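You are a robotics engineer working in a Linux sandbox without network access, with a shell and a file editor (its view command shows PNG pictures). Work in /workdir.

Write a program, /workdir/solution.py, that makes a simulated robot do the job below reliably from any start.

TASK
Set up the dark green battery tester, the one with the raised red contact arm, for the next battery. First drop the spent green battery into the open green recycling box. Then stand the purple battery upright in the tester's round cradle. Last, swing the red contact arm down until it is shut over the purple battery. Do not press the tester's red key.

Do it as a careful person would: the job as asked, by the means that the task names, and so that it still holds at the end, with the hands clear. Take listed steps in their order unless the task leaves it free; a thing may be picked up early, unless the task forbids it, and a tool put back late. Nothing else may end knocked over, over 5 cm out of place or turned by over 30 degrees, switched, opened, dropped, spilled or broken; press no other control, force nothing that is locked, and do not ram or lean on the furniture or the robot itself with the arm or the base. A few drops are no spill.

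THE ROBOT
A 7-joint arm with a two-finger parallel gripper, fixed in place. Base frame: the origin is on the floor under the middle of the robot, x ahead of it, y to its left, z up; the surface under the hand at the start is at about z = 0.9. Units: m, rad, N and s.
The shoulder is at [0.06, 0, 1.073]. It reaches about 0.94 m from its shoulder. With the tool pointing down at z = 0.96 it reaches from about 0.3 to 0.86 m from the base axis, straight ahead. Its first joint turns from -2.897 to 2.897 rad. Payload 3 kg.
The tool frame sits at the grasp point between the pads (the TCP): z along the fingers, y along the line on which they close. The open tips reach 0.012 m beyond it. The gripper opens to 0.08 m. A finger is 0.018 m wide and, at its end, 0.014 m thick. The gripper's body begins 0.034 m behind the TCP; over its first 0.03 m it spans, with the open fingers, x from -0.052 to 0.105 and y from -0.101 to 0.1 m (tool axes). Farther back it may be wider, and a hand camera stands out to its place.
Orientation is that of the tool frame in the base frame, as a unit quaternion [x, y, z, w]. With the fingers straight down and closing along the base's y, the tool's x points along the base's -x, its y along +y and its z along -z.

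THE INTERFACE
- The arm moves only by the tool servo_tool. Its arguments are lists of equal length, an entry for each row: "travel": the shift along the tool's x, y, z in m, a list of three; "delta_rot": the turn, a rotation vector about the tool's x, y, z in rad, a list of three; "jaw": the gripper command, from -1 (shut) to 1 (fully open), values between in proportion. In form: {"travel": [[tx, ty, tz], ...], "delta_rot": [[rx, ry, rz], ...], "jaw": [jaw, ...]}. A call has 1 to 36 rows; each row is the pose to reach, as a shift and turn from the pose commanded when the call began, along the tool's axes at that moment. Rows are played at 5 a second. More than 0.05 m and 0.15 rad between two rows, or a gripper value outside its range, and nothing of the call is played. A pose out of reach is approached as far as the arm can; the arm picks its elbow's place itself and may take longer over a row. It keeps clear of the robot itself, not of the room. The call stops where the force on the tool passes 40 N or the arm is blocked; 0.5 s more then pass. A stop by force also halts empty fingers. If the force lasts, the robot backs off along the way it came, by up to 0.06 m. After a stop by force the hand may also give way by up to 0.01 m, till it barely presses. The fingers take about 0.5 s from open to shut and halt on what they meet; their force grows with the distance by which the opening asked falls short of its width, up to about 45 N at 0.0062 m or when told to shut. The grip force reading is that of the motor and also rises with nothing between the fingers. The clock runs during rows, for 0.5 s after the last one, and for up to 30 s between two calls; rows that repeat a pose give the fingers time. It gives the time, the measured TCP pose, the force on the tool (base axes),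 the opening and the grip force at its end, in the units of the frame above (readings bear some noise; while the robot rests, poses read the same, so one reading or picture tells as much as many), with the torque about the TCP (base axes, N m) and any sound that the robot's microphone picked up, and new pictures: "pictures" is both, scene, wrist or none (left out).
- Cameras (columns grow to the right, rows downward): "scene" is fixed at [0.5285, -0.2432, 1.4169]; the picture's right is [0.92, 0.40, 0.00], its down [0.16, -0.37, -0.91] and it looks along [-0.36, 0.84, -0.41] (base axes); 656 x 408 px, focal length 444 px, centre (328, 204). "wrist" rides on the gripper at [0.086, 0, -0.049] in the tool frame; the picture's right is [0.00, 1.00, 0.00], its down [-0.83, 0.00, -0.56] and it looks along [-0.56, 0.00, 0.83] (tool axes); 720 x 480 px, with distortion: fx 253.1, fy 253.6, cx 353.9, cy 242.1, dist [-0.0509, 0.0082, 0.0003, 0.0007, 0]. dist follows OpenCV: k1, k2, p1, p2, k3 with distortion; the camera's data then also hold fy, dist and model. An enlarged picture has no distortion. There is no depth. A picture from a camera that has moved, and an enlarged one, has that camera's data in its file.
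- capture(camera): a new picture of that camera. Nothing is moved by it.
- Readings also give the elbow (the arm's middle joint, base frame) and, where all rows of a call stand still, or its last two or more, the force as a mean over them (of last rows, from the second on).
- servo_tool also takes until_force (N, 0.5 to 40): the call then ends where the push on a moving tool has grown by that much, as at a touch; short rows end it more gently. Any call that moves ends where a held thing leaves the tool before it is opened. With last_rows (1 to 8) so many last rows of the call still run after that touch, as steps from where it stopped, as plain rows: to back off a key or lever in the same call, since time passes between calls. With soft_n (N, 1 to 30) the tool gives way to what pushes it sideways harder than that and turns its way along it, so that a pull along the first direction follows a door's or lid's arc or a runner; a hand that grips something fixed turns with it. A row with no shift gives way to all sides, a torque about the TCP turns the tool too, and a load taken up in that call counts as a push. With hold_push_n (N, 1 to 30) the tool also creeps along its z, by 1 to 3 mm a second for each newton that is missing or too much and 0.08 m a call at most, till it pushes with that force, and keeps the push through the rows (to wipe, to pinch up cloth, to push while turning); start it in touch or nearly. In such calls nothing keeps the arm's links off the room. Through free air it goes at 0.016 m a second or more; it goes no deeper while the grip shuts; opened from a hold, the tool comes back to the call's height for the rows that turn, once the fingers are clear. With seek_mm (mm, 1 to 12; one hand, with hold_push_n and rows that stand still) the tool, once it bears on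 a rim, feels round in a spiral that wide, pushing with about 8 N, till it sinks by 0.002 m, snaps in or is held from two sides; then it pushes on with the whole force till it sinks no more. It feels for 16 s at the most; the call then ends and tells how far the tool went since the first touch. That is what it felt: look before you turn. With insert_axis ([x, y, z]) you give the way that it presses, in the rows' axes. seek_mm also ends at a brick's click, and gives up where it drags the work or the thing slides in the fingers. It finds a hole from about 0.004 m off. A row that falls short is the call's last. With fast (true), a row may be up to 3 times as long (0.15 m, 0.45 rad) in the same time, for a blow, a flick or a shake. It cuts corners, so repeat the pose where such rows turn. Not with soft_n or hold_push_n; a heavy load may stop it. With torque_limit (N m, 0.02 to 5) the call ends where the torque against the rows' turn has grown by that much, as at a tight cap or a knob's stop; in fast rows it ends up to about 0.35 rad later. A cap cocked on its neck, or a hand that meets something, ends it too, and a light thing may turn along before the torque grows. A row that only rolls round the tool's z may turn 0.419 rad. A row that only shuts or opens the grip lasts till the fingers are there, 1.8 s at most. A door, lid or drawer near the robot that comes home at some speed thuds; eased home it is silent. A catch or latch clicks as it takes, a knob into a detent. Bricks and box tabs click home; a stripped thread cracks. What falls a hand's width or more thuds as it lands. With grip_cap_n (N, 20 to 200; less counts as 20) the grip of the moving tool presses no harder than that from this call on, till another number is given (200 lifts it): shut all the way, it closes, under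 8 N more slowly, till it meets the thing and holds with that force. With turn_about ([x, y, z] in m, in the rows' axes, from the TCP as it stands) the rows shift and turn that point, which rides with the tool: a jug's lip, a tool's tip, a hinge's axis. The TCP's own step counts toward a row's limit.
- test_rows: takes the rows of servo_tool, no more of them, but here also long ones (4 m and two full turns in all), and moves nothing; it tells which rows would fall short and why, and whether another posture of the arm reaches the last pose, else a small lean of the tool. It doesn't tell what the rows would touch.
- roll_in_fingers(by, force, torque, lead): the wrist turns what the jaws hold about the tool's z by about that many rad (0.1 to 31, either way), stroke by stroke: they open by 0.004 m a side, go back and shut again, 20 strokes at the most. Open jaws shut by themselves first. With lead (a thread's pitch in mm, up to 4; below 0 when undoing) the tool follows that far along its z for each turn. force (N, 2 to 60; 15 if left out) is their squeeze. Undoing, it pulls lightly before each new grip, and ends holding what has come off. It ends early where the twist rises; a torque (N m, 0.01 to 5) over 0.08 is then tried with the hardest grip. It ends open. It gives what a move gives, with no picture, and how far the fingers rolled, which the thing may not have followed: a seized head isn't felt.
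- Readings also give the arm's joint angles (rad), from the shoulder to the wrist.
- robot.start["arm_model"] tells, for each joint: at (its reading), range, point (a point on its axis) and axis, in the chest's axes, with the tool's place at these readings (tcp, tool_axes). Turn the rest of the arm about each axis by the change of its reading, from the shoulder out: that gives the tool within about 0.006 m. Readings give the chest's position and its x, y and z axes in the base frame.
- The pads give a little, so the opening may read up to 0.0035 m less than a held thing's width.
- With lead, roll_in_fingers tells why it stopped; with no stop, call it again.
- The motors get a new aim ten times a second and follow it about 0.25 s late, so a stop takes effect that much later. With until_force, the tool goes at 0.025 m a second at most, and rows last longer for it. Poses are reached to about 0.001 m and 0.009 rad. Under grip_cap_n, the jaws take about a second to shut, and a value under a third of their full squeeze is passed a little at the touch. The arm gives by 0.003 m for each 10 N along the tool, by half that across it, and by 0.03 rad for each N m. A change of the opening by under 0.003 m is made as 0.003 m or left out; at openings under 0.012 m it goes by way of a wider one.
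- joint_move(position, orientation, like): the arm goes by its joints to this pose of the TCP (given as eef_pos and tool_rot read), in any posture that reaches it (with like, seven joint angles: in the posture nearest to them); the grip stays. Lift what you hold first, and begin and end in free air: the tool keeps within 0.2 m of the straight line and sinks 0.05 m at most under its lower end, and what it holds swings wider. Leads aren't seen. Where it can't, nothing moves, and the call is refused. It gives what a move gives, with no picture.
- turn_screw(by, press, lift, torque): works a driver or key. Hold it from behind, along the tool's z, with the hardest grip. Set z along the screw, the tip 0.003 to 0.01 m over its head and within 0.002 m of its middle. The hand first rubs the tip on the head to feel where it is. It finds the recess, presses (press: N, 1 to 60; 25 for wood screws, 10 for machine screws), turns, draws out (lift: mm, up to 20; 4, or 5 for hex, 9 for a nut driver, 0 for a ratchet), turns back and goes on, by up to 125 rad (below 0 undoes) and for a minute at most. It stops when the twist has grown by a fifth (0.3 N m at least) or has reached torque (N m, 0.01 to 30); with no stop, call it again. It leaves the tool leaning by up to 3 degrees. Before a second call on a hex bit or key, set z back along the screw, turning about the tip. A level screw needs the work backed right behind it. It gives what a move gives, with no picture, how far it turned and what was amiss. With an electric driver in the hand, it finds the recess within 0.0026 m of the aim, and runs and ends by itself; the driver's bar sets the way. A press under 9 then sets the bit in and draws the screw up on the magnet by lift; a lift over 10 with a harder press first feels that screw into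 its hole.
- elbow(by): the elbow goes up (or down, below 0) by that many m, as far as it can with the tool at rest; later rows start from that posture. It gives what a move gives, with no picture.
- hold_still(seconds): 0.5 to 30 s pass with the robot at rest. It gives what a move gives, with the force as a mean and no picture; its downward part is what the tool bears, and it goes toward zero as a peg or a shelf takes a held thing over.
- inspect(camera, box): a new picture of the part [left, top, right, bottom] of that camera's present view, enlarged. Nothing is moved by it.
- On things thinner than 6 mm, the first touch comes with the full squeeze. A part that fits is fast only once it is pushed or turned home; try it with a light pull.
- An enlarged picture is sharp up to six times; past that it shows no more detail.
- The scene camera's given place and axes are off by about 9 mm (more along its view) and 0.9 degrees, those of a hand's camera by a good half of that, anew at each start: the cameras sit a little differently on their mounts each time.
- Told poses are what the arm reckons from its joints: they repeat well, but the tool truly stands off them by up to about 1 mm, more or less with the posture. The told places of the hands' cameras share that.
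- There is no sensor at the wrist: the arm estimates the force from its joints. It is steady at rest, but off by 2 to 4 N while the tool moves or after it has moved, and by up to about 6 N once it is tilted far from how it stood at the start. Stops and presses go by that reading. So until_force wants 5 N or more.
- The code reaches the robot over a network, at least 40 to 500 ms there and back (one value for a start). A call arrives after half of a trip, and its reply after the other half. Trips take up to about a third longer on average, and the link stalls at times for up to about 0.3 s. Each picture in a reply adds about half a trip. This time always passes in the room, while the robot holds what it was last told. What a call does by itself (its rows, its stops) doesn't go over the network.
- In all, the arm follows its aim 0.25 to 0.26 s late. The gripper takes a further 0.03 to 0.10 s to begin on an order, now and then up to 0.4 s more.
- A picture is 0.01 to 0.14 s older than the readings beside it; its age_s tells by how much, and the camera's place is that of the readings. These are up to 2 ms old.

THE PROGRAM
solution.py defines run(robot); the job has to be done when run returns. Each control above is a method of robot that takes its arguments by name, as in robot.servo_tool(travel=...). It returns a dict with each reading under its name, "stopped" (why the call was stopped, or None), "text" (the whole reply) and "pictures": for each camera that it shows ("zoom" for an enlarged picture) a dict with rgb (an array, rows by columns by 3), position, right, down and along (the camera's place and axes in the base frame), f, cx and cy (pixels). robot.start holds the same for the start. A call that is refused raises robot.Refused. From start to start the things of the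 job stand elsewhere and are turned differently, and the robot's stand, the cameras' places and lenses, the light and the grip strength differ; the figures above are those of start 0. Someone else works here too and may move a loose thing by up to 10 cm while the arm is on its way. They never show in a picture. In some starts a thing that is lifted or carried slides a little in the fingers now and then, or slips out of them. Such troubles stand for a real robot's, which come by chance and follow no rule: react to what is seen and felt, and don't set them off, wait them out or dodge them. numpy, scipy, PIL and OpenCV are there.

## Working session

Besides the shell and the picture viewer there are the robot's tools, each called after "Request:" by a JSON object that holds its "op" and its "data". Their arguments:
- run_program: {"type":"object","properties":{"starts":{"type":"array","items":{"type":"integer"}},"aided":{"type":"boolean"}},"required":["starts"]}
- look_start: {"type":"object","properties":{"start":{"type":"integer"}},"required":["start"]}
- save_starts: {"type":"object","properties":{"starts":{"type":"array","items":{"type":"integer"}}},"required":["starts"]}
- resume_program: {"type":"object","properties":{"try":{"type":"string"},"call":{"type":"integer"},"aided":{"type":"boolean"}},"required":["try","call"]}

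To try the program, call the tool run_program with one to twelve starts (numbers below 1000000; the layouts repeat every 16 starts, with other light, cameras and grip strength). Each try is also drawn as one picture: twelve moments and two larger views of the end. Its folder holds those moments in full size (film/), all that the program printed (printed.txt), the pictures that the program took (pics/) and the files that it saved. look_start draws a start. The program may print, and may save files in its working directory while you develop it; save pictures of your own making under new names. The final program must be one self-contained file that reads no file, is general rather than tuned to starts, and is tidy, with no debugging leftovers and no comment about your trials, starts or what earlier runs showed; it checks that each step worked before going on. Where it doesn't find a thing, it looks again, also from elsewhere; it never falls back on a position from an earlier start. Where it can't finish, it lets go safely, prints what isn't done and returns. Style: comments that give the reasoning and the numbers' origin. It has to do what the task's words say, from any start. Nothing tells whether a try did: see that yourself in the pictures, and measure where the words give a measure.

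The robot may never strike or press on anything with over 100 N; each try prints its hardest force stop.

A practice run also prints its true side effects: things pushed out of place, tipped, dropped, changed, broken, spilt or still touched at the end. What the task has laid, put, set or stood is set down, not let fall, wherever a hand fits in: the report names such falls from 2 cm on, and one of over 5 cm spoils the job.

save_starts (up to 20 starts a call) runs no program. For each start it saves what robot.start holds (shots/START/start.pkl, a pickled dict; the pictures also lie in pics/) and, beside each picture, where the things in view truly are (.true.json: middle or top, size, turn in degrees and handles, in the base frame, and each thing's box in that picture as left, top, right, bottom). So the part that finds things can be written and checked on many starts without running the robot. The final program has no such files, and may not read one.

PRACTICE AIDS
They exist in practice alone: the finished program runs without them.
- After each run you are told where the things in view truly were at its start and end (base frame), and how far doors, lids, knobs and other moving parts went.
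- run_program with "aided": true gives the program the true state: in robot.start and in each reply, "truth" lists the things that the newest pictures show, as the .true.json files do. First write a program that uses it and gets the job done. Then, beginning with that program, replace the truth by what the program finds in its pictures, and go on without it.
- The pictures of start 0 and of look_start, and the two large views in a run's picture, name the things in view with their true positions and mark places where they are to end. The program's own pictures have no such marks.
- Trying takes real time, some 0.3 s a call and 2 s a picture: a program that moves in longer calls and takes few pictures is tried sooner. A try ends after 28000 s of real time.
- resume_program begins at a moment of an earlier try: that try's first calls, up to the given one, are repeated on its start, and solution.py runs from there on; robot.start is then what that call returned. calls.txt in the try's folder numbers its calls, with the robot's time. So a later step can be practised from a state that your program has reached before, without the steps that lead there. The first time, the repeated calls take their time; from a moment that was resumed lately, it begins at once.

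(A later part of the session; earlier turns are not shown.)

```bash
cd /workdir && cat src/30_things.py
```

```text
# ---------------------------------------------------------------- finding the other things

RADIUS, LENGTH = 0.0165, 0.060
LABEL_RADIUS = 0.0168
LABEL_TOP, LABEL_FOOT = 0.0252, -0.0280
LABELS = {"purple": [("purple", -0.011, LABEL_TOP), ("yellow", LABEL_FOOT, -0.011)],
          "green": [("label green", -0.003, LABEL_TOP), ("label green", LABEL_FOOT, -0.020)]}
BOX_HALF = np.array([0.065, 0.055, 0.065])
RIM = COUNTER + 2 * BOX_HALF[2]
PADDLE_HALF = np.array([0.010, 0.012, 0.005])
PADDLE_RADIUS = 0.080
HEADINGS = np.radians(np.arange(-180, 180, 15))


def outline_score(view, colour, points, inwards, margins, counts):
    """The share of an outline that has the colour just inside it and not just outside."""
    hits = 0.0
    for margin in margins:
        inside = np.nan_to_num(view.shows(colour, points + margin * inwards), nan=0.3)
        outside = np.nan_to_num(view.shows(colour, points - margin * inwards), nan=0.0)
        hits = hits + inside * (1 - outside) / len(margins)
    return np.sum(hits * counts, -1) / np.sum(counts, -1)


def block_score(view, colour, middles, axes, half, margins):
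    """outline_score for the silhouettes of blocks (axes: one matrix of columns for each)."""
    eyes = np.einsum("nij,ni->nj", axes, view.place - middles)
    points, inwards, counts = [], [], []
    for along in range(3):
        a, b = (along + 1) % 3, (along + 2) % 3
        for sign_a, sign_b, part in grid([-1, 1], [-1, 1], np.linspace(-0.8, 0.8, 7)):
            corner = np.roll([0.0, sign_a, sign_b], along)
            points.append(np.roll([part, sign_a, sign_b], along) * half)
            inwards.append(-unit(corner))
            # An edge is on the silhouette where just one of its two faces is seen.
            counts.append((sign_a * eyes[:, a] > half[a]) != (sign_b * eyes[:, b] > half[b]))
    points, inwards = (np.einsum("nij,mj->nmi", axes, np.array(x)) for x in (points, inwards))
    return outline_score(view, colour, middles[:, None] + points, inwards, margins, np.array(counts).T + 1e-9)


def box_score(view, poses):
    middles = np.column_stack([poses[:, :2], np.full(len(poses), COUNTER + BOX_HALF[2])])
    axes = np.array([spin(heading) for heading in poses[:, 2]])
    return block_score(view, "box green", middles, axes, BOX_HALF, (0.004, 0.009, 0.018))


def spot_box(view):
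    """The recycling box's pose (u, v, heading) and its score."""
    best = (None, 0.0)
    for blob in view.picture.blobs("box green", 400)[:3]:
        middle = view.on_level(blob.mean(0), COUNTER + 1.3 * BOX_HALF[2])[0, :2]
        if not np.linalg.norm(middle - view.place[:2]) < 1.5:
            continue
        shifts = np.arange(-0.075, 0.076, 0.015)
        poses = grid(middle[0] + shifts, middle[1] + shifts, np.radians(np.arange(0, 180, 15)))
        for k in np.argsort(-box_score(view, poses))[:3]:
            found = climb(lambda p: box_score(view, p), poses[k], [0.005, 0.005, 0.09], 3)
            best = max(best, found, key=lambda f: f[1])
    return best


def in_box(points, box, margin=0.0):
    """Which points lie over the box's floor, at least a margin from its walls."""
    return np.all(np.abs((points[..., :2] - box[:2]) @ spin(box[2])[:2, :2]) < BOX_HALF[:2] - margin, -1)


def box_spots(box, spacing):
    """Points across the box, at the height of a battery in it."""
    return placed(grid(*[np.arange(0.008 - half, half - 0.008, spacing) for half in BOX_HALF[:2]], [COUNTER + 0.04]),
                  box)[0]


def through_opening(eye, box, points):
    """Which points in the box an eye sees through its opening."""
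    return in_box(points + (eye - points) * (RIM - points[:, 2:]) / (eye[2] - points[:, 2:]), box, 0.008)


def box_contents(view, box):
    """The area (m2) of bare metal or white print seen inside the box, whose walls are all green."""
    spots = box_spots(box, 0.002)
    pixels = view.project(spots[through_opening(view.place, box, spots)])
    # The pale fingers fill the picture from 80 rows under its centre on.
    return np.nansum(view.picture.read("grey", pixels[pixels[:, 1] < view.centre[1] + 80])) * 0.002 ** 2


def arm_angle(view):
    """The contact arm's angle, from where its paddle shows, and the score of that fit."""
    angles = np.radians(np.arange(-5, 112, 0.5))
    middles = np.array([arm_point(angle, PADDLE_RADIUS) for angle in angles])
    axes = Rotation.from_rotvec(np.outer(angles, [0, 1, 0])).as_matrix()
    scores = block_score(view, "red", middles, axes, PADDLE_HALF, (0.001, 0.002, 0.004))
    return angles[np.argmax(scores)], scores.max()


class Battery:
    """A battery's middle and its axis, which points to the plus pole."""

    def __init__(self, middle, axis=UP):
        self.middle, self.axis = np.array(middle, float), unit(np.array(axis, float))

    @property
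    def heading(self):
        return np.arctan2(self.axis[1], self.axis[0])

    @property
    def tilt(self):
        return np.arccos(np.clip(self.axis[2], -1, 1))

    def near(self, other, distance):
        return np.linalg.norm(self.middle - other.middle) < distance and abs(self.axis @ other.axis) > 0.98


SEATED = Battery([0, 0, DECK + LENGTH / 2])


def side_heights(eye, rays, middles, axes):
    """How far along each battery's axis (rows) each ray (columns) meets its side; NaN for a miss."""
    offsets = eye - middles
    heights = np.sum(offsets * axes, 1, keepdims=True)
    radial, slopes = offsets - heights * axes, axes @ rays.T
    a, b, c = 1 - slopes ** 2, radial @ rays.T, np.sum(radial ** 2, 1, keepdims=True) - LABEL_RADIUS ** 2
    with np.errstate(invalid="ignore", divide="ignore"):
        reach = (-b - np.sqrt(b * b - a * c)) / a
        return np.where(reach > 0, heights + reach * slopes, np.nan)


def label_judge(view, kind, middle, radius=0.042, spacing=0.002, hidden=0.0):
    """A function that tells how well batteries near a point would match the picture there, 0 to 1.

    It is the overlap of the label's bands with their colours. So much of the foot is hidden.
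    """
    sight = unit(middle - view.place)
    across = unit(np.cross(sight, view.axes[:, 1]))
    spots = grid(*[np.arange(-radius, radius, spacing)] * 2)
    points = middle + spots[np.linalg.norm(spots, axis=1) < radius] @ [across, np.cross(sight, across)]
    rays = unit(points - view.place)
    shown = {colour: np.nan_to_num(view.shows(colour, points)) for colour, _, _ in LABELS[kind]}
    # Print, glare or a finger may cover the label, so only the bare counter counts in full against it.
    weights = 0.3 + 0.7 * np.nan_to_num(view.shows("wood", points))
    # All of the label's main colour round here has to be accounted for.
    main = LABELS[kind][0][0]

    def judge(middles, axes):
        heights = side_heights(view.place, rays, middles, axes)
        hits, faults = 0.0, shown[main].sum()
        for colour, low, high in LABELS[kind]:
            band = (heights > max(low, hidden - LENGTH / 2)) & (heights < high)
            hits = hits + band @ shown[colour]
            faults = faults + band @ ((1 - shown[colour]) * weights - shown[colour] * (colour == main))
        return hits / (hits + faults + 1)

    return judge


def seated_score(view, kind):
    """How well a battery shows in the cradle.

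    It counts for nothing unless it fits clearly worse higher up, as if standing on the cradle's rim.
    """
    middles = SEATED.middle + np.outer([0, 0.007, CRADLE_DEPTH], UP)
    scores = label_judge(view, kind, SEATED.middle, hidden=CRADLE_DEPTH)(middles, np.tile(UP, (3, 1)))
    return float(scores[0]) if scores[0] > scores[1:].max() + 0.03 else 0.0


def resting(poses, level, lying):
    """Middles and axes of batteries that stand at (u, v) or lie at (u, v, heading) on a level."""
    ones = np.ones(len(poses))
    if not lying:
        return np.column_stack([poses[:, :2], ones * (level + LENGTH / 2)]), np.outer(ones, UP)
    return (np.column_stack([poses[:, :2], ones * (level + RADIUS)]),
            np.column_stack([np.cos(poses[:, 2]), np.sin(poses[:, 2]), 0 * ones]))


def over_deck(point):
    return -0.06 < point[0] < 0.06 and -0.12 < point[1] < 0.04


def spot_battery(view, kind, in_sight):
    """The best fitting battery of a colour, standing or lying on counter or tester, and its score.

    in_sight(eye, point) rules out patches on other things, which would have to be behind or in them.
    """
    best = (None, 0.0)
    for blob in view.picture.blobs(LABELS[kind][0][0], 25):
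        # Cut off by the picture's edge, a standing battery passes for a lying one.
        if blob.min() < 1 or blob[:, 0].max() > view.picture.rgb.shape[1] - 2:
            continue
        for level, lying in [(level, lying) for level in (COUNTER, DECK) for lying in (False, True)]:
            seed = view.on_level(blob.mean(0), level + (0.024 if lying else 0.038))[0]
            size = np.sqrt(len(blob)) * np.linalg.norm(seed - view.place) / view.focal[0]
            if not (0.010 < size < 0.06 and in_sight(view.place, seed)):
                continue
            shifts = np.arange(-0.025, 0.026, 0.005)
            poses = grid(seed[0] + shifts, seed[1] + shifts, *[HEADINGS] * lying)
            middles, axes = resting(poses, level, lying)
            k = np.argmax(label_judge(view, kind, seed, 0.055, 0.004)(middles, axes))
            judge = label_judge(view, kind, middles[k])
            pose, fit = climb(lambda p: judge(*resting(p, level, lying)), poses[k], [0.002, 0.002] + [0.12] * lying, 3)
            battery = Battery(*(x[0] for x in resting(pose[None], level, lying)))
            if fit > best[1] and over_deck(pose) == (level == DECK) and in_sight(view.place, battery.middle):
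                best = battery, fit
    return best


def band_outline(eye, battery, inner, end):
    """The outline of a label's band: two straight sides and the arc at its end.

    Returns points, tangents and inward directions.
    """
    axis = battery.axis
    offset = eye - battery.middle
    offset = offset - (offset @ axis) * axis
    front, side = unit(offset), unit(np.cross(axis, offset))
    graze = np.arccos(min(LABEL_RADIUS / (np.linalg.norm(offset) + 1e-9), 1.0))
    heights = np.arange(inner, 0.93 * end, 0.002 * np.sign(end))
    ones, across = np.ones(len(heights)), np.linspace(-0.75, 0.75, 14)
    turn = np.concatenate([-ones, ones, across])[:, None] * graze
    height = np.concatenate([heights, heights, end + 0 * across])[:, None]
    outward = np.cos(turn) * front + np.sin(turn) * side
    return (battery.middle + height * axis + LABEL_RADIUS * outward,
            np.where(height == end, np.cross(axis, outward), axis),
            np.where(height == end, -np.sign(end) * axis, -outward))


def refine_purple(view, battery, shift, slide, tilt):
    """Fit the purple battery's label to the picture's edges; returns it with its score.

    shift (across its axis), slide (along it) and tilt say how far it may be from the guess.
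    """
    first = unit(np.cross(battery.axis, view.place - battery.middle))
    axes = np.column_stack([first, np.cross(battery.axis, first), battery.axis])

    def posed(x):
        return Battery(battery.middle + axes @ x[:3], axes @ [x[3], x[4], 1.0])

    def outlines(x):
        return [band_outline(view.place, posed(x), *band) for band in ((-0.007, LABEL_TOP), (-0.018, LABEL_FOOT))]

    def residuals(x):
        return np.concatenate([misses(view, outline[0][found], pixels, normals)
                               for outline, (found, pixels, normals) in zip(outlines(x), edges)])

    fit = np.zeros(5)
    for reach in (0.005, 0.003, 0.0015):
        edges = [find_edges(view, channel, *outline, reach)
                 for channel, outline in zip(("purple edge", "yellow edge"), outlines(fit))]
        fit = solve(residuals, np.zeros(5), [shift, shift, slide, tilt, tilt])
    result = posed(fit)
    return result, float(label_judge(view, "purple", result.middle)(result.middle[None], result.axis[None])[0])
```

```bash
cd /workdir && cat src/40_hand.py src/50_room.py
```

```text
# ---------------------------------------------------------------- moving the hand

# From the robot's data sheet.
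FULLY_OPEN = 0.08
SHOULDER = np.array([0.06, 0.0, 1.073])       # base frame
LENS = np.array([0.086, 0.0, -0.049])         # the hand camera, tool frame
LENS_AXIS = np.array([-0.56, 0.0, 0.83])
MIDDLE_ROLL = -0.785                          # the middle of the last joint's range
MOST_ROWS = 36
# A row may shift by 0.05 m and turn by 0.15 rad; these leave room for the reading's noise.
STEP, TURN = 0.035, 0.11


def tool_axes(poses):
    """The tool's axes (as columns) at poses (u, v, z, heading, lean).

    The fingers point down and lean towards the heading; the camera trails behind them.
    """
    heading, lean = poses[..., 3], poses[..., 4, None]
    forward = np.stack([np.cos(heading), np.sin(heading), 0 * heading], -1)
    left, along = np.cross(UP, forward), forward * np.sin(lean) - UP * np.cos(lean)
    return np.stack([np.cross(left, along), left, along], -1)


def backed(pose, distance):
    """The pose drawn back along the fingers."""
    return np.r_[pose[:3] - distance * tool_axes(pose)[:, 2], pose[3:]]


def raised(pose, rise):
    return pose + np.r_[0, 0, rise, 0, 0]


def path(poses, step, turn):
    """Poses at most step (m) and turn (rad) apart, from the first one (left out) through the others."""
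    rows = []
    for a, b in zip(poses, poses[1:]):
        count = max(np.linalg.norm(b[:3] - a[:3]) / step, np.linalg.norm(b[3:] - a[3:]) / turn, 1)
        rows.extend(np.linspace(a, b, int(np.ceil(count - 1e-6)) + 1)[1:])
    return np.array(rows)


class Hand:
    """The tool and its camera, in the bench frame (the base frame until the tester is found)."""

    def __init__(self, robot):
        self.robot, self.state = robot, robot.start
        self.frame, self.mount = np.zeros(3), np.zeros(6)
        self.aim, self.opening = self.reading(), FULLY_OPEN

    def reading(self):
        return np.array(self.state["eef_pos"]), Rotation.from_quat(self.state["tool_rot"])

    def to_bench(self, point):
        return spin(-self.frame[2]) @ (point - np.r_[self.frame[:2], 0])

    @property
    def shoulder(self):
        return self.to_bench(SHOULDER)

    def unwound(self, pose, roll=MIDDLE_ROLL):
        """The same pose, its heading taken by whole turns nearest to a reading of the last joint.

        That joint reads the direction from the shoulder to the hand less the heading. Straight
        moves between such headings never run across its stop.
        """
        away = pose[:3] - self.shoulder
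        middle = np.arctan2(away[1], away[0]) - roll
        return np.r_[pose[:3], middle + wrapped(pose[3] - middle), pose[4]]

    @property
    def pose(self):
        place, turn = self.reading()
        axes = spin(-self.frame[2]) @ turn.as_matrix()
        heading, lean = np.arctan2(-axes[0, 1], axes[1, 1]), np.arctan2(-axes[2, 0], -axes[2, 2])
        return self.unwound(np.r_[self.to_bench(place), heading, lean], self.state["joint angles"][6])

    def grips(self, width):
        """Whether something this wide is squeezed; the pads make it read up to 3.5 mm less."""
        return abs(self.state["width"] + 0.001 - width) < 0.004 and self.state["grip_force"] > 8

    def rows(self, poses):
        """The poses as servo_tool wants them: relative to the pose last commanded."""
        place, turn = self.aim
        places = poses[:, :3] @ spin(self.frame[2]).T + np.r_[self.frame[:2], 0]
        turns = Rotation.from_matrix(spin(self.frame[2]) @ tool_axes(poses))
        vectors = (turn.inv() * turns).as_rotvec()
        # Past half a turn a rotation vector flips over; the rows must go on smoothly instead.
        for k in range(1, len(vectors)):
            if np.linalg.norm(vectors[k] - vectors[k - 1]) > np.pi:
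                vectors[k] -= 2 * np.pi * unit(vectors[k])
        return dict(travel=turn.inv().apply(places - place).tolist(), delta_rot=vectors.tolist(),
                    jaw=[2 * self.opening / FULLY_OPEN - 1] * len(poses))

    def reaches(self, *poses):
        """Whether the arm can go straight through the poses; nothing moves."""
        try:
            return "would fall short" not in self.robot.test_rows(
                **self.rows(path([self.pose, *poses], 0.15, 0.5)))["text"]
        except self.robot.Refused:
            return False

    def play(self, rows, **options):
        """One servo_tool call; returns whether it ran to its end."""
        self.state = self.robot.servo_tool(**rows, **options)
        place, turn = self.aim
        place, turn = place + turn.apply(rows["travel"][-1]), turn * Rotation.from_rotvec(rows["delta_rot"][-1])
        at, turned = self.reading()
        arrived = not self.state["stopped"] and np.linalg.norm(at - place) < 0.01
        # A stop moves the commanded pose to about where the tool is. Otherwise it is known, and
        # only pulled a little towards the reading so that no error can build up.
        pull = 0.3 if arrived else 1.0
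        self.aim = (place + pull * (at - place),
                    turn * Rotation.from_rotvec(pull * (turn.inv() * turned).as_rotvec()))
        return arrived

    def move(self, *poses, step=STEP, **options):
        """Go straight through the poses; returns whether the tool arrived."""
        rows = path([self.pose, *poses], step, TURN)
        return all(self.play(self.rows(rows[k:k + MOST_ROWS]), **options) for k in range(0, len(rows), MOST_ROWS))

    def set_jaws(self, opening, **options):
        self.opening = opening
        self.play(dict(travel=[[0, 0, 0]], delta_rot=[[0, 0, 0]], jaw=[2 * opening / FULLY_OPEN - 1]), **options)

    @property
    def swivelled(self):
        """Whether the third joint has swung the elbow to the side, where it is apt to meet things."""
        return abs(self.state["joint angles"][2]) > 0.8

    def raise_elbow(self):
        """As high as it will go; the tool stays where it is."""
        self.state = self.robot.elbow(by=0.3)

    def square_shoulder(self):
        """Let the first joint take over the third's turn. With the upper arm upright the two share
        an axis, so the tool hardly moves; straight moves can't get across this posture."""
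        first, second, third, *others = self.state["joint angles"]
        if abs(second) < 0.25:
            self.state = self.robot.joint_move(position=self.state["eef_pos"], orientation=self.state["tool_rot"],
                                               like=[first + third, 0, 0, *others])
            self.aim = self.reading()

    def picture(self, camera="wrist"):
        return Picture(self.robot.capture(camera=camera)["pictures"][camera])

    def look(self):
        return View(self.picture(), self.frame, self.mount)


# ---------------------------------------------------------------- keeping clear of the room

# What stands round the tester, measured on the workbench and rounded outwards, as keep-out blocks:
# u from and to, v from and to, z from and to, and a radius grown round the block.
FIXTURES = np.array([
    [-0.340, 0.300, -2.000, 2.000, 0.000, 0.900, 0.000],    # counter
    [0.245, 0.500, -2.000, 2.000, 0.000, 2.000, 0.000],     # wall
    [-0.078, 0.078, -0.135, 0.055, 0.000, 0.904, 0.000],    # tester: foot plate
    [-0.058, 0.058, -0.118, 0.038, 0.000, 0.935, 0.000],    # ... case
    [-0.040, -0.016, -0.098, -0.062, 0.000, 0.946, 0.006],  # ... red key, with a berth
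    [-0.019, 0.019, -0.019, 0.019, 0.000, 0.950, 0.005],    # ... cradle
    [0.035, 0.053, -0.012, 0.012, 0.000, 1.010, 0.000],     # ... post
    [0.043, 0.062, -0.007, 0.007, 1.000, 1.060, 0.000],     # ... raised arm
    [0.055, 0.072, -0.012, 0.012, 1.060, 1.097, 0.000],     # ... and its paddle
    [-0.100, -0.100, -0.420, -0.260, 0.930, 0.979, 0.030],  # light bulbs
    [-0.130, -0.070, -0.470, -0.210, 0.000, 0.925, 0.000],  # their rack
    [-0.040, 0.110, -0.440, -0.240, 0.000, 0.975, 0.000],   # yellow tester
    [-0.266, -0.054, -0.606, -0.514, 0.000, 1.012, 0.000],  # tins
    [-0.270, -0.210, 0.030, 0.350, 0.000, 0.926, 0.000],    # soap bars
    [-0.120, 0.070, 0.180, 0.300, 0.000, 1.140, 0.000],     # soap press
    *[[u, u, 0.24, 0.24, z, z, 0.020] for u, z in np.linspace([-0.005, 1.122], [-0.145, 1.305], 10)],  # its lever
    [0.174, 0.250, -0.190, 0.750, 1.355, 1.380, 0.000],     # rail
    [0.160, 0.250, 0.160, 0.750, 1.230, 1.390, 0.000],      # dusters
    [0.035, 0.250, -2.000, 2.000, 1.470, 2.000, 0.000],     # shelf
    [0.075, 0.250, -0.065, -0.025, 1.398, 1.500, 0.000],    # its bracket
    [-0.200, 0.250, 0.400, 2.000, 0.000, 1.200, 0.000],     # machine on the left
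    [-0.200, 0.250, -2.000, -0.680, 0.000, 1.400, 0.000],   # cabinet on the right
])

# The hand as balls (x, y, z, radius in the tool frame). The spans are the data sheet's; the
# corners of body and camera are bevelled, and the wrist is that of the arm model.
HAND = np.vstack([
    grid([-0.028, -0.009, 0.009, 0.028], np.linspace(-0.101, 0.101, 11), [-0.034], [0]),          # body: face
    grid([-0.052, 0.035], np.linspace(-0.101, 0.101, 11), [-0.045, -0.07, -0.10], [0]),           # ... sides
    grid([-0.008], [-0.101, 0.101], [-0.064, -0.10], [0]),                                        # ... ends
    grid([0.055, 0.075], [-0.025, 0, 0.025], [-0.036], [0]),                                      # camera: lens
    grid([0.105], [-0.025, 0, 0.025], [-0.054, -0.085], [0]),                                     # ... back
    grid([0], [0], [-0.13, -0.18, -0.23], [0.052]),                                               # wrist
    grid([0.035], [-0.035], [-0.135], [0.04]),                                                    # ... its handle
    grid([-0.018, 0.018], [-0.018, 0.018], [-0.27], [0.022]),                                     # ... its top
])
# The distance that is kept from everything where there is a choice: some three times the map's error.
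BERTH = 0.03
# Heights to travel at: over the counter, the tester, the box, the raised arm and the press lever.
LEVELS = (0.97, 1.02, 1.07, 1.10, 1.13, 1.20, 1.37)
# Detours lead over the free counter, past either side of the raised arm, or round the press lever.
DETOURS = [(-0.13, 0.0), (0.04, -0.055), (0.04, 0.055), (-0.31, 0.34)]
# A cost that no clear way reaches.
BLOCKED = 10000
# By the arm model the forearm ends this far behind the TCP, and this far off the tool's axis.
WRIST, WRIST_OFFSET = 0.207, 0.088


def block_distance(points, middles, halves):
    """Signed distances from points to blocks that lie along the axes; one block to a column."""
    gaps = np.abs(points[..., None, :] - middles) - halves
    return np.linalg.norm(np.maximum(gaps, 0), axis=-1) + np.minimum(gaps.max(-1), 0)


def finger_balls(opening):
    """The fingers thicken from 14 mm at the tips to about 26 mm at the body."""
    one = np.array([[0, opening / 2 + 0.007, 0.003, 0.009], [0, opening / 2 + 0.009, -0.010, 0.011],
                    [0, opening / 2 + 0.013, -0.024, 0.014]])
    return np.vstack([one, one * [1, -1, 1, 1]])


def battery_balls(battery):
    """Three balls that cover a battery to within 5 mm of its rims."""
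    return np.array([[*(battery.middle + k * battery.axis), RADIUS + 0.001] for k in (-0.015, 0, 0.015)])


class Room:
    """The fixtures, and the loose things where they were last seen."""

    def __init__(self, hand):
        self.hand, self.box, self.batteries = hand, None, {}

    def balls(self, poses, opening, load):
        """Middles (one row for each pose) and radii of the balls for hand, load and forearm."""
        axes = tool_axes(poses)
        balls = np.vstack([HAND, finger_balls(opening)] + ([battery_balls(load)] if load else []))
        points = poses[:, None, :3] + np.einsum("nij,mj->nmi", axes, balls[:, :3])
        # The forearm ends on the side of the elbow (0.33 m over the shoulder), and bulges to its right.
        along, elbow = axes[:, :, 2], self.hand.shoulder + 0.33 * UP
        wrist = poses[:, :3] - WRIST * along
        right = unit(np.cross(along, elbow - wrist))
        end = wrist + WRIST_OFFSET * np.cross(right, along)
        forearm = [end, end - 0.075 * right] + [end + k * unit(elbow - end) - 0.03 * right for k in (0.08, 0.16, 0.24)]
        return np.concatenate([points, np.stack(forearm, 1)], 1), np.r_[balls[:, 3], [0.058] * len(forearm)]

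    def distance(self, points, batteries=()):
        """From each point to the nearest fixture, the box or one of the batteries; below 0 inside."""
        blocks = np.vstack([FIXTURES] + [battery_balls(battery)[:, [0, 0, 1, 1, 2, 2, 3]] for battery in batteries])
        lows, highs = blocks[:, 0:6:2], blocks[:, 1:6:2]
        # Blocks far from all the points are left out, for speed.
        cloud = points.reshape(-1, 3)
        near = np.all((lows < cloud.max(0) + 0.12) & (highs > cloud.min(0) - 0.12), 1)
        gaps = block_distance(points, (lows + highs)[near] / 2, (highs - lows)[near] / 2) - blocks[near, 6]
        gaps = gaps.min(-1, initial=1.0)
        if self.box is not None:
            local = (points - np.r_[self.box[:2], COUNTER + BOX_HALF[2]]) @ spin(self.box[2])
            gaps = np.minimum(gaps, block_distance(local, np.zeros(3), BOX_HALF)[..., 0])
        return gaps

    def in_sight(self, eye, point):
        """Whether a point lies over the counter between tins and machine, with nothing before it."""
        # The blocks are rounded outwards, hence the slack.
        return (-0.34 < point[0] < 0.245 and -0.48 < point[1] < 0.4
                and self.distance(np.linspace(point, eye, 60)).min() > -0.008)

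    def clearance(self, poses, opening, load=None, ignored=None):
        """The least distance (m) between the room and the hand with its load, for each pose."""
        points, radii = self.balls(np.atleast_2d(poses), opening, load)
        batteries = [battery for kind, battery in self.batteries.items() if kind != ignored]
        return (self.distance(points, batteries) - radii).min(1)

    def strain(self, poses):
        """How awkward each pose is for the arm, as a distance (m) that it would rather be away.

        By the arm model the elbow is folded to its stop with the wrist 0.30 m from the shoulder's
        axis, and the wrist is straight, and flips over, at a lean of 0.55 rad away from it.
        """
        along = tool_axes(poses)[:, :, 2]
        away = (poses[:, :3] - WRIST * along - self.hand.shoulder) * [1, 1, 0]
        forward = np.sum(along * unit(away), 1)
        return np.maximum(0.35 - np.linalg.norm(away, axis=1), 0) + np.maximum(forward - np.sin(0.45), 0)

    def rate(self, way, opening, load, ends):
        """The cost of a way, in steps of 2 cm, and its least clearance away from its ends."""
        poses = path(way, 0.02, 0.15)
        gaps = self.clearance(poses, opening, load)
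        # Nearness to things weighs most. High up the arm may meet the mast of its own stand.
        cost = np.sum(1 + 15 * np.maximum(1 - gaps / BERTH, 0) ** 2 + 100 * self.strain(poses)
                      + 40 * np.maximum(poses[:, 2] - 1.27, 0))
        if load:
            # A load may slip, so it is kept low, and off the key.
            cost += np.sum(10 * (poses[:, 2] - COUNTER) + 15 * (np.linalg.norm(poses[:, :2] - KEY, axis=1) < 0.05))
        # The ends are as they are: from them the clearance need only grow by 3 mm a step.
        steps = 0.003 * np.arange(len(poses))
        excused = gaps > np.minimum(ends[0] + steps, ends[1] + steps[::-1]) - 0.004
        return cost + BLOCKED * np.sum(~excused & (gaps < 0.005)), gaps[~excused].min(initial=1.0)

    def routes(self, start, goal, opening, load):
        """Clear ways from start to goal, best first."""
        ends = self.clearance([start, goal], opening, load)
        if ends[1] < 0:
            return []
        ways = [[start, goal]]
        for height in LEVELS * int(np.linalg.norm(goal - start) > 0.03):
            up, over = raised(start, max(0, height - start[2])), raised(goal, max(0, height - goal[2]))
            ways.append([start, up, over, goal])
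            ways += [[start, up, np.r_[u, v, height, turned[3:]], over, goal]
                     for u, v in DETOURS for turned in (start, goal)]
        rated = sorted(((*self.rate(way, opening, load, ends), way) for way in ways), key=lambda r: r[0])
        # Where even the best is tight, bend the first few by trial and error.
        random = np.random.default_rng(0)
        for cost, gap, way in rated[:3]:
            if rated[0][1] > BERTH / 2 or (rated[0][0] < BLOCKED and cost > 1.3 * rated[0][0]):
                break
            way = np.vstack([start, path(way, 0.1, 1.0)])
            for _ in range(250 * (len(way) > 2)):
                bent, first = way.copy(), random.integers(1, len(way) - 1)
                bent[first:-1][:random.integers(1, 4)] += random.normal(0, [0.015, 0.015, 0.012, 0.15, 0.06])
                rating = self.rate(bent, opening, load, ends)
                if rating[0] < cost:
                    (cost, gap), way = rating, bent
            rated = sorted([*rated, (cost, gap, way)], key=lambda r: r[0])
        return [way[1:] for cost, _, way in rated if cost < BLOCKED]
```

```bash
cd /workdir && sed -n 1,290p src/60_job.py
```

```text
# ---------------------------------------------------------------- the job

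# At this lean the gripper's body stays a centimetre clear of the raised arm at the cradle.
LEAN = 0.4
# A standing battery is taken this far under its top; so far it can slide and still be held.
GRASP_DEPTH = 0.020
# This far over a lying battery's axis, the fingertips stay 7 mm off what it lies on.
LYING_GRASP = 0.003
# 10 mm of play on either side of a battery, and 12 mm on either side of the paddle.
GRASP_OPENING, PADDLE_OPENING = 0.054, 0.048
# From this far back the fingertips are clear of a battery, and the camera sees it whole.
STANDOFF = 0.055
# The least force (N) that counts as a touch: the arm's estimate is off by up to 4 N in motion.
TOUCH = 7
# The arm lies on the battery at about 2 degrees, and is measured to about as much.
SHUT = np.radians(5)
# A label in full view scores 0.6 to 0.95, a chance patch of its colour up to 0.4.
FAIR_FIT = 0.45
# More strain than this (see Room.strain) is not worth a try.
MOST_STRAIN = 0.14

# Poses (u, v, z, heading, lean). HOME overlooks the work from the free side of the counter,
# FACING shows cradle and arm, and the survey sees the tester from several sides and heights.
HOME = np.array([-0.15, -0.08, 1.22, 0.0, 0.0])
FACING = np.array([-0.07, -0.03, 1.08, 0.0, 0.35])
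SURVEY = [HOME, np.array([-0.05, -0.09, 1.13, 0.7, 0.0]), np.array([-0.05, 0.0, 1.13, -0.7, 0.0]), FACING,
          backed(np.array([0.0, 0.0, DECK + LENGTH - GRASP_DEPTH, 0.0, LEAN]), STANDOFF)]
# Together these show the counter before, beside and behind the tester.
LOOKOUTS = np.array([[-0.18, 0.00, 1.12, -0.9, 0.2], [-0.20, -0.33, 1.12, 1.2, 0.2], [-0.20, -0.15, 1.17, 0.0, 0.0],
                     [-0.18, 0.02, 1.15, 0.7, 0.2], [0.08, -0.24, 1.10, 1.3, 0.0], [0.06, 0.06, 1.12, -0.7, 0.0]])
# The free counter before the tester, where a battery can be set down; the best places come first.
FREE_U, FREE_V = [-0.17, -0.145, -0.20], [-0.08, -0.12, -0.04, -0.18]


class Stuck(Exception):
    """A step can't be finished; the message says why."""


def upright_lean(held):
    """The lean of the hand at which the held battery (in the tool frame) stands plus pole up."""
    return np.arctan2(-held.axis[0], -held.axis[2])


def by_ends(held):
    return abs(held.axis[1]) > 0.5


def standing_up_grasp(battery, lean=0.45, skew=0.0):
    """Taken near its plus pole with the hand leaning over that pole, a lying battery stands up when
    the hand leans back by a quarter turn less that lean; the gripper's body then clears the counter."""
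    return np.r_[battery.middle + 0.016 * battery.axis + LYING_GRASP * UP, battery.heading + np.pi + skew, lean]


def grasps(kind, battery):
    """Groups of grasp poses, the best first, with their penalties (in m of clearance) and opening."""
    leans = [0, 0.25, -0.25, 0.5, -0.5, 0.75, -0.75, -1.0]
    if battery.tilt < 0.5:
        options = grid(HEADINGS, [LEAN, 0.33, *leans], [GRASP_DEPTH, 0.013])
        yield ([np.r_[battery.middle + (LENGTH / 2 - depth) * UP, heading, lean] for heading, lean, depth in options],
               np.abs(options - [0, LEAN, GRASP_DEPTH]) @ [0.002, 0.05, 0.7], GRASP_OPENING)
        return
    # The closing pads turn a battery that lies a little askew, which helps in tight places.
    skews, middle = [0, 0.3, -0.3], battery.middle + LYING_GRASP * UP
    options = grid([0, np.pi], skews, leans, [0, 0.016, -0.016])
    poses = [np.r_[middle + shift * battery.axis, battery.heading + turn + skew, lean]
             for turn, skew, lean, shift in options]
    penalties = np.abs(options) @ [0.0003, 0.01, 0.008, 0.2]
    if kind == "purple":
        options = grid([0.45, 0.55, 0.7, 0.35, 0.28], skews)
        poses += [standing_up_grasp(battery, lean, skew) for lean, skew in options]
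        penalties = np.r_[penalties + 0.03, np.abs(options - [0.45, 0]) @ [0.03, 0.01]]
    yield poses, penalties, GRASP_OPENING
    # One that lies close along something is taken by its ends.
    options = grid([-np.pi / 2, np.pi / 2], [0, 0.15, -0.15], leans)
    yield ([np.r_[middle, battery.heading + turn + skew, lean] for turn, skew, lean in options],
           np.abs(options) @ [0, 0.02, 0.008], FULLY_OPEN)


class Job:
    def __init__(self, robot):
        self.robot, self.hand = robot, Hand(robot)
        self.room = Room(self.hand)
        # The battery in the fingers: its colour, and how it lies in the tool frame.
        self.kind, self.held = None, None
        # How many moves were blocked, and how many grasps in a row came to nothing.
        self.bumps, self.missed = 0, 0

    # ---- getting about

    def travel(self, goal):
        """Go to a pose by a clear way; returns False if there is none or the load is lost."""
        hand = self.hand
        if hand.swivelled:
            hand.raise_elbow()
        start, width = hand.pose, hand.state["width"]
        ways = self.room.routes(start, hand.unwound(goal), width, self.held)
        way = next((way for way in ways[:12] if hand.reaches(*way)), None)
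        if way is None:
            return False
        # A stop takes 0.25 s to work, so the steps are split up where something is near.
        poses = path([start, *way], STEP, TURN)
        gaps = self.room.clearance(poses, width, self.held)
        parts = 1 + (gaps < 0.5 * BERTH) + (gaps < 0.25 * BERTH).astype(int)
        arrived = hand.move(*np.vstack([np.linspace(a, b, n + 1)[1:]
                                        for a, b, n in zip([start, *poses], poses, parts)]))
        if self.held and not self.holding():
            return False
        self.bumps += not arrived
        if not arrived and self.bumps > 2:
            raise Stuck("something is in the arm's way")
        return arrived

    def best_pose(self, poses, penalties, opening=GRASP_OPENING, approach=lambda pose: pose, load=None, ignored=None):
        """The clearest of the poses that can be reached from their approach poses, or None."""
        hand, room = self.hand, self.room
        poses = np.array([hand.unwound(pose) for pose in poses])
        before = np.array([approach(pose) for pose in poses])
        gaps = np.minimum(room.clearance(before, opening, load, ignored), room.clearance(poses, opening, None, ignored))
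        strains = np.maximum(room.strain(before), room.strain(poses))
        # Past half the berth, more clearance is worth nothing.
        costs = penalties + 0.5 * strains - np.minimum(gaps, BERTH / 2)
        order = [k for k in np.argsort(costs) if gaps[k] > 0.001 and strains[k] < MOST_STRAIN]
        return next((poses[k] for k in order[:30] if hand.reaches(before[k], poses[k])), None)

    def look(self):
        """A new picture from the hand. The box may be moved at any time, so it is looked for in each."""
        view = self.hand.look()
        if view.place[2] > RIM + 0.03:
            box, score = spot_box(view)
            if score > 0.6:
                self.room.box = box
        return view

    # ---- finding the tester

    def glimpse_tester(self):
        """The tester's rough pose from the pictures at hand, else with the hand turned to either side."""
        hand, start = self.hand, self.hand.pose
        pictures = {camera: Picture(data) for camera, data in self.robot.start["pictures"].items()}
        for turn in (0.0, 0.8, 1.6, -0.8):
            if turn:
                hand.move(start + [0, 0, 0, turn, 0], until_force=TOUCH)
                pictures = {camera: hand.picture(camera) for camera in pictures}
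            wrist, scene = (spot_tester(View(pictures[camera])) for camera in ("wrist", "scene"))
            # The scene camera is farther off and less well placed, so it has to fit clearly better.
            frame, score = scene if scene[1] > max(wrist[1] + 0.1 * (wrist[1] > 0.7), 0.7) else wrist
            if score > 0.7:
                return frame
        raise Stuck("the tester is not to be seen")

    def edge_away(self):
        """The hand may begin right beside the press lever: first shift it to where it is freer."""
        start = self.hand.pose
        shifts = 0.06 * unit(grid([0, -1, 1], [0, -1, 1], [0], [0], [0]))
        gaps = [self.room.clearance(start + part * shifts, FULLY_OPEN) for part in (0.25, 0.5, 0.75, 1.0)]
        self.hand.move(start + shifts[np.argmax(np.minimum(gaps, BERTH).sum(0))], step=0.01)

    def find_tester(self):
        hand = self.hand
        hand.frame = self.glimpse_tester()
        self.edge_away()
        self.travel(HOME)
        frame, score = spot_tester(View(hand.picture()))
        if score > 0.8:
            hand.frame = frame
        # The cradle leaves a battery 2 mm of play, and the camera's told place is off by 5 mm.
        # Views of the tester's panel from several sides settle both that and the tester's pose.
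        traces, error, best = [], np.inf, 0.3
        for count, pose in enumerate(2 * SURVEY, 1):
            if self.travel(pose):
                if hand.swivelled and pose is SURVEY[1]:
                    hand.square_shoulder()
                view = self.look()
                trace = trace_panel(view.picture, hand.frame, hand.mount)
                if trace:
                    traces.append(trace)
                    hand.frame, hand.mount, error = calibrate(traces, hand.frame)
                purple, score = spot_battery(view, "purple", self.room.in_sight)
                if score > best:
                    self.room.batteries["purple"], best = purple, score
            if count >= len(SURVEY) and len(traces) >= 3 and error < 0.5:
                return
        raise Stuck("the tester could not be measured")

    # ---- finding, taking and setting down a battery

    def sight(self, kind, view=None):
        """The battery of that colour as a picture shows it, or None."""
        view = view or self.look()
        battery, score = SEATED, seated_score(view, kind)
        if score < FAIR_FIT:
            battery, score = spot_battery(view, kind, self.room.in_sight)
        if score < FAIR_FIT:
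            return None
        self.room.batteries[kind] = battery
        return battery

    def find(self, kind):
        """Look for a battery from here, from farther back, from the lookouts and with the scene camera."""
        battery = self.sight(kind)
        for pose in [backed(raised(self.hand.pose, 0.04), 0.06), *LOOKOUTS, HOME]:
            if battery is None and self.travel(pose):
                battery = self.sight(kind)
        return battery or self.sight(kind, View(self.hand.picture("scene"), self.hand.frame))

    def holding(self):
        return self.held is not None and self.hand.grips(LENGTH if by_ends(self.held) else 2 * RADIUS)

    def plan_grasp(self, kind, battery):
        """The best grasp pose and its opening, or None for both."""
        for poses, penalties, opening in grasps(kind, battery):
            # After a miss the order is shuffled a little, so that the same try isn't made again.
            penalties += np.random.default_rng(self.missed).uniform(0, 0.008 * self.missed, len(poses))
            pose = self.best_pose(poses, penalties, opening, lambda pose: backed(pose, STANDOFF), ignored=kind)
            if pose is not None:
                return pose, opening
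        return None, None

    def grip(self, kind, battery):
        """Shut the fingers on a battery; returns whether they hold it."""
        hand = self.hand
        # It may roll or be moved meanwhile, so go on only when a close look finds it where it was.
        for _ in range(8):
            grasp, opening = self.plan_grasp(kind, battery)
            if grasp is None:
                return False
            hand.set_jaws(opening)
            if not self.travel(backed(grasp, STANDOFF)):
                return False
            expected, battery = battery, self.sight(kind)
            if battery is None:
                return False
            if battery.near(expected, 0.003):
                break
        else:
            return False
        grasp[:3] += battery.middle - expected.middle
        if not hand.move(grasp, step=0.01, until_force=TOUCH + 3):
            return False
        hand.set_jaws(0.0, grip_cap_n=200)
        # The pads centre the battery between them and turn it square to their faces.
        pose = hand.pose
        axes = tool_axes(pose)
        axis = battery.axis @ axes * ([0, 1, 0] if opening == FULLY_OPEN else [1, 0, 1])
        self.kind, self.held = kind, Battery((battery.middle - pose[:3]) @ axes * [1, 0, 1], axis)
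        return self.holding()

    def pick(self, kind, battery):
        """Take a battery and lift it; returns whether it is in the fingers."""
        if not self.grip(kind, battery):
            self.missed += 1
            return False
        self.missed = 0
        lift = 0.025 + CRADLE_DEPTH * (self.room.batteries.pop(kind) is SEATED)
        return self.hand.move(raised(self.hand.pose, lift), step=0.01) and self.holding()

    def over(self, point, heading, lean):
        """The pose that brings the held battery's middle to a point."""
        return np.r_[point - tool_axes(np.r_[0, 0, 0, heading, lean]) @ self.held.middle, heading, lean]

    def upright_at(self, u, v, foot, heading):
        return self.over(np.r_[u, v, foot + LENGTH / 2], heading, upright_lean(self.held))

    def release(self):
        """Open, and draw the fingers off: back or up, whichever is freer."""
        pose, opening = self.hand.pose, FULLY_OPEN if self.hand.state["width"] > 0.056 else GRASP_OPENING
        if self.holding():
            axes = tool_axes(pose)
            self.room.batteries[self.kind] = Battery(pose[:3] + axes @ self.held.middle, axes @ self.held.axis)
        self.held = None
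        self.hand.set_jaws(opening)
        ways = np.array([backed(pose, STANDOFF), raised(pose, STANDOFF)])
        gaps = np.minimum(self.room.clearance(ways, opening, ignored=self.kind), BERTH)
        self.hand.move(ways[np.argmax(gaps)], step=0.015)

    def rests(self):
        """Groups of poses that rest the held battery on the free counter, with their penalties."""
        room, axis, lean = self.room, self.held.axis, upright_lean(self.held)
        options = grid(FREE_U, FREE_V, HEADINGS[::2])
        penalties = np.abs(options - [FREE_U[0], FREE_V[0], 0]) @ [0.03, 0.03, 0.003]
        if not by_ends(self.held) and abs(lean) < 1.35:
            yield [self.upright_at(u, v, COUNTER, heading) for u, v, heading in options], penalties
        # Where the grasp doesn't allow that, lay it so that it can be taken for standing up.
        level = 0.0 if by_ends(self.held) else lean - np.sign(lean) * np.pi / 2
        poses = [self.over(np.r_[u, v, COUNTER + RADIUS], heading, level) for u, v, heading in options]
        next_grasps = np.array([standing_up_grasp(Battery([u, v, COUNTER + RADIUS], tool_axes(pose) @ axis))
                                for (u, v, _), pose in zip(options, poses)])
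        pinched = room.clearance(next_grasps, GRASP_OPENING) < 0.005
```

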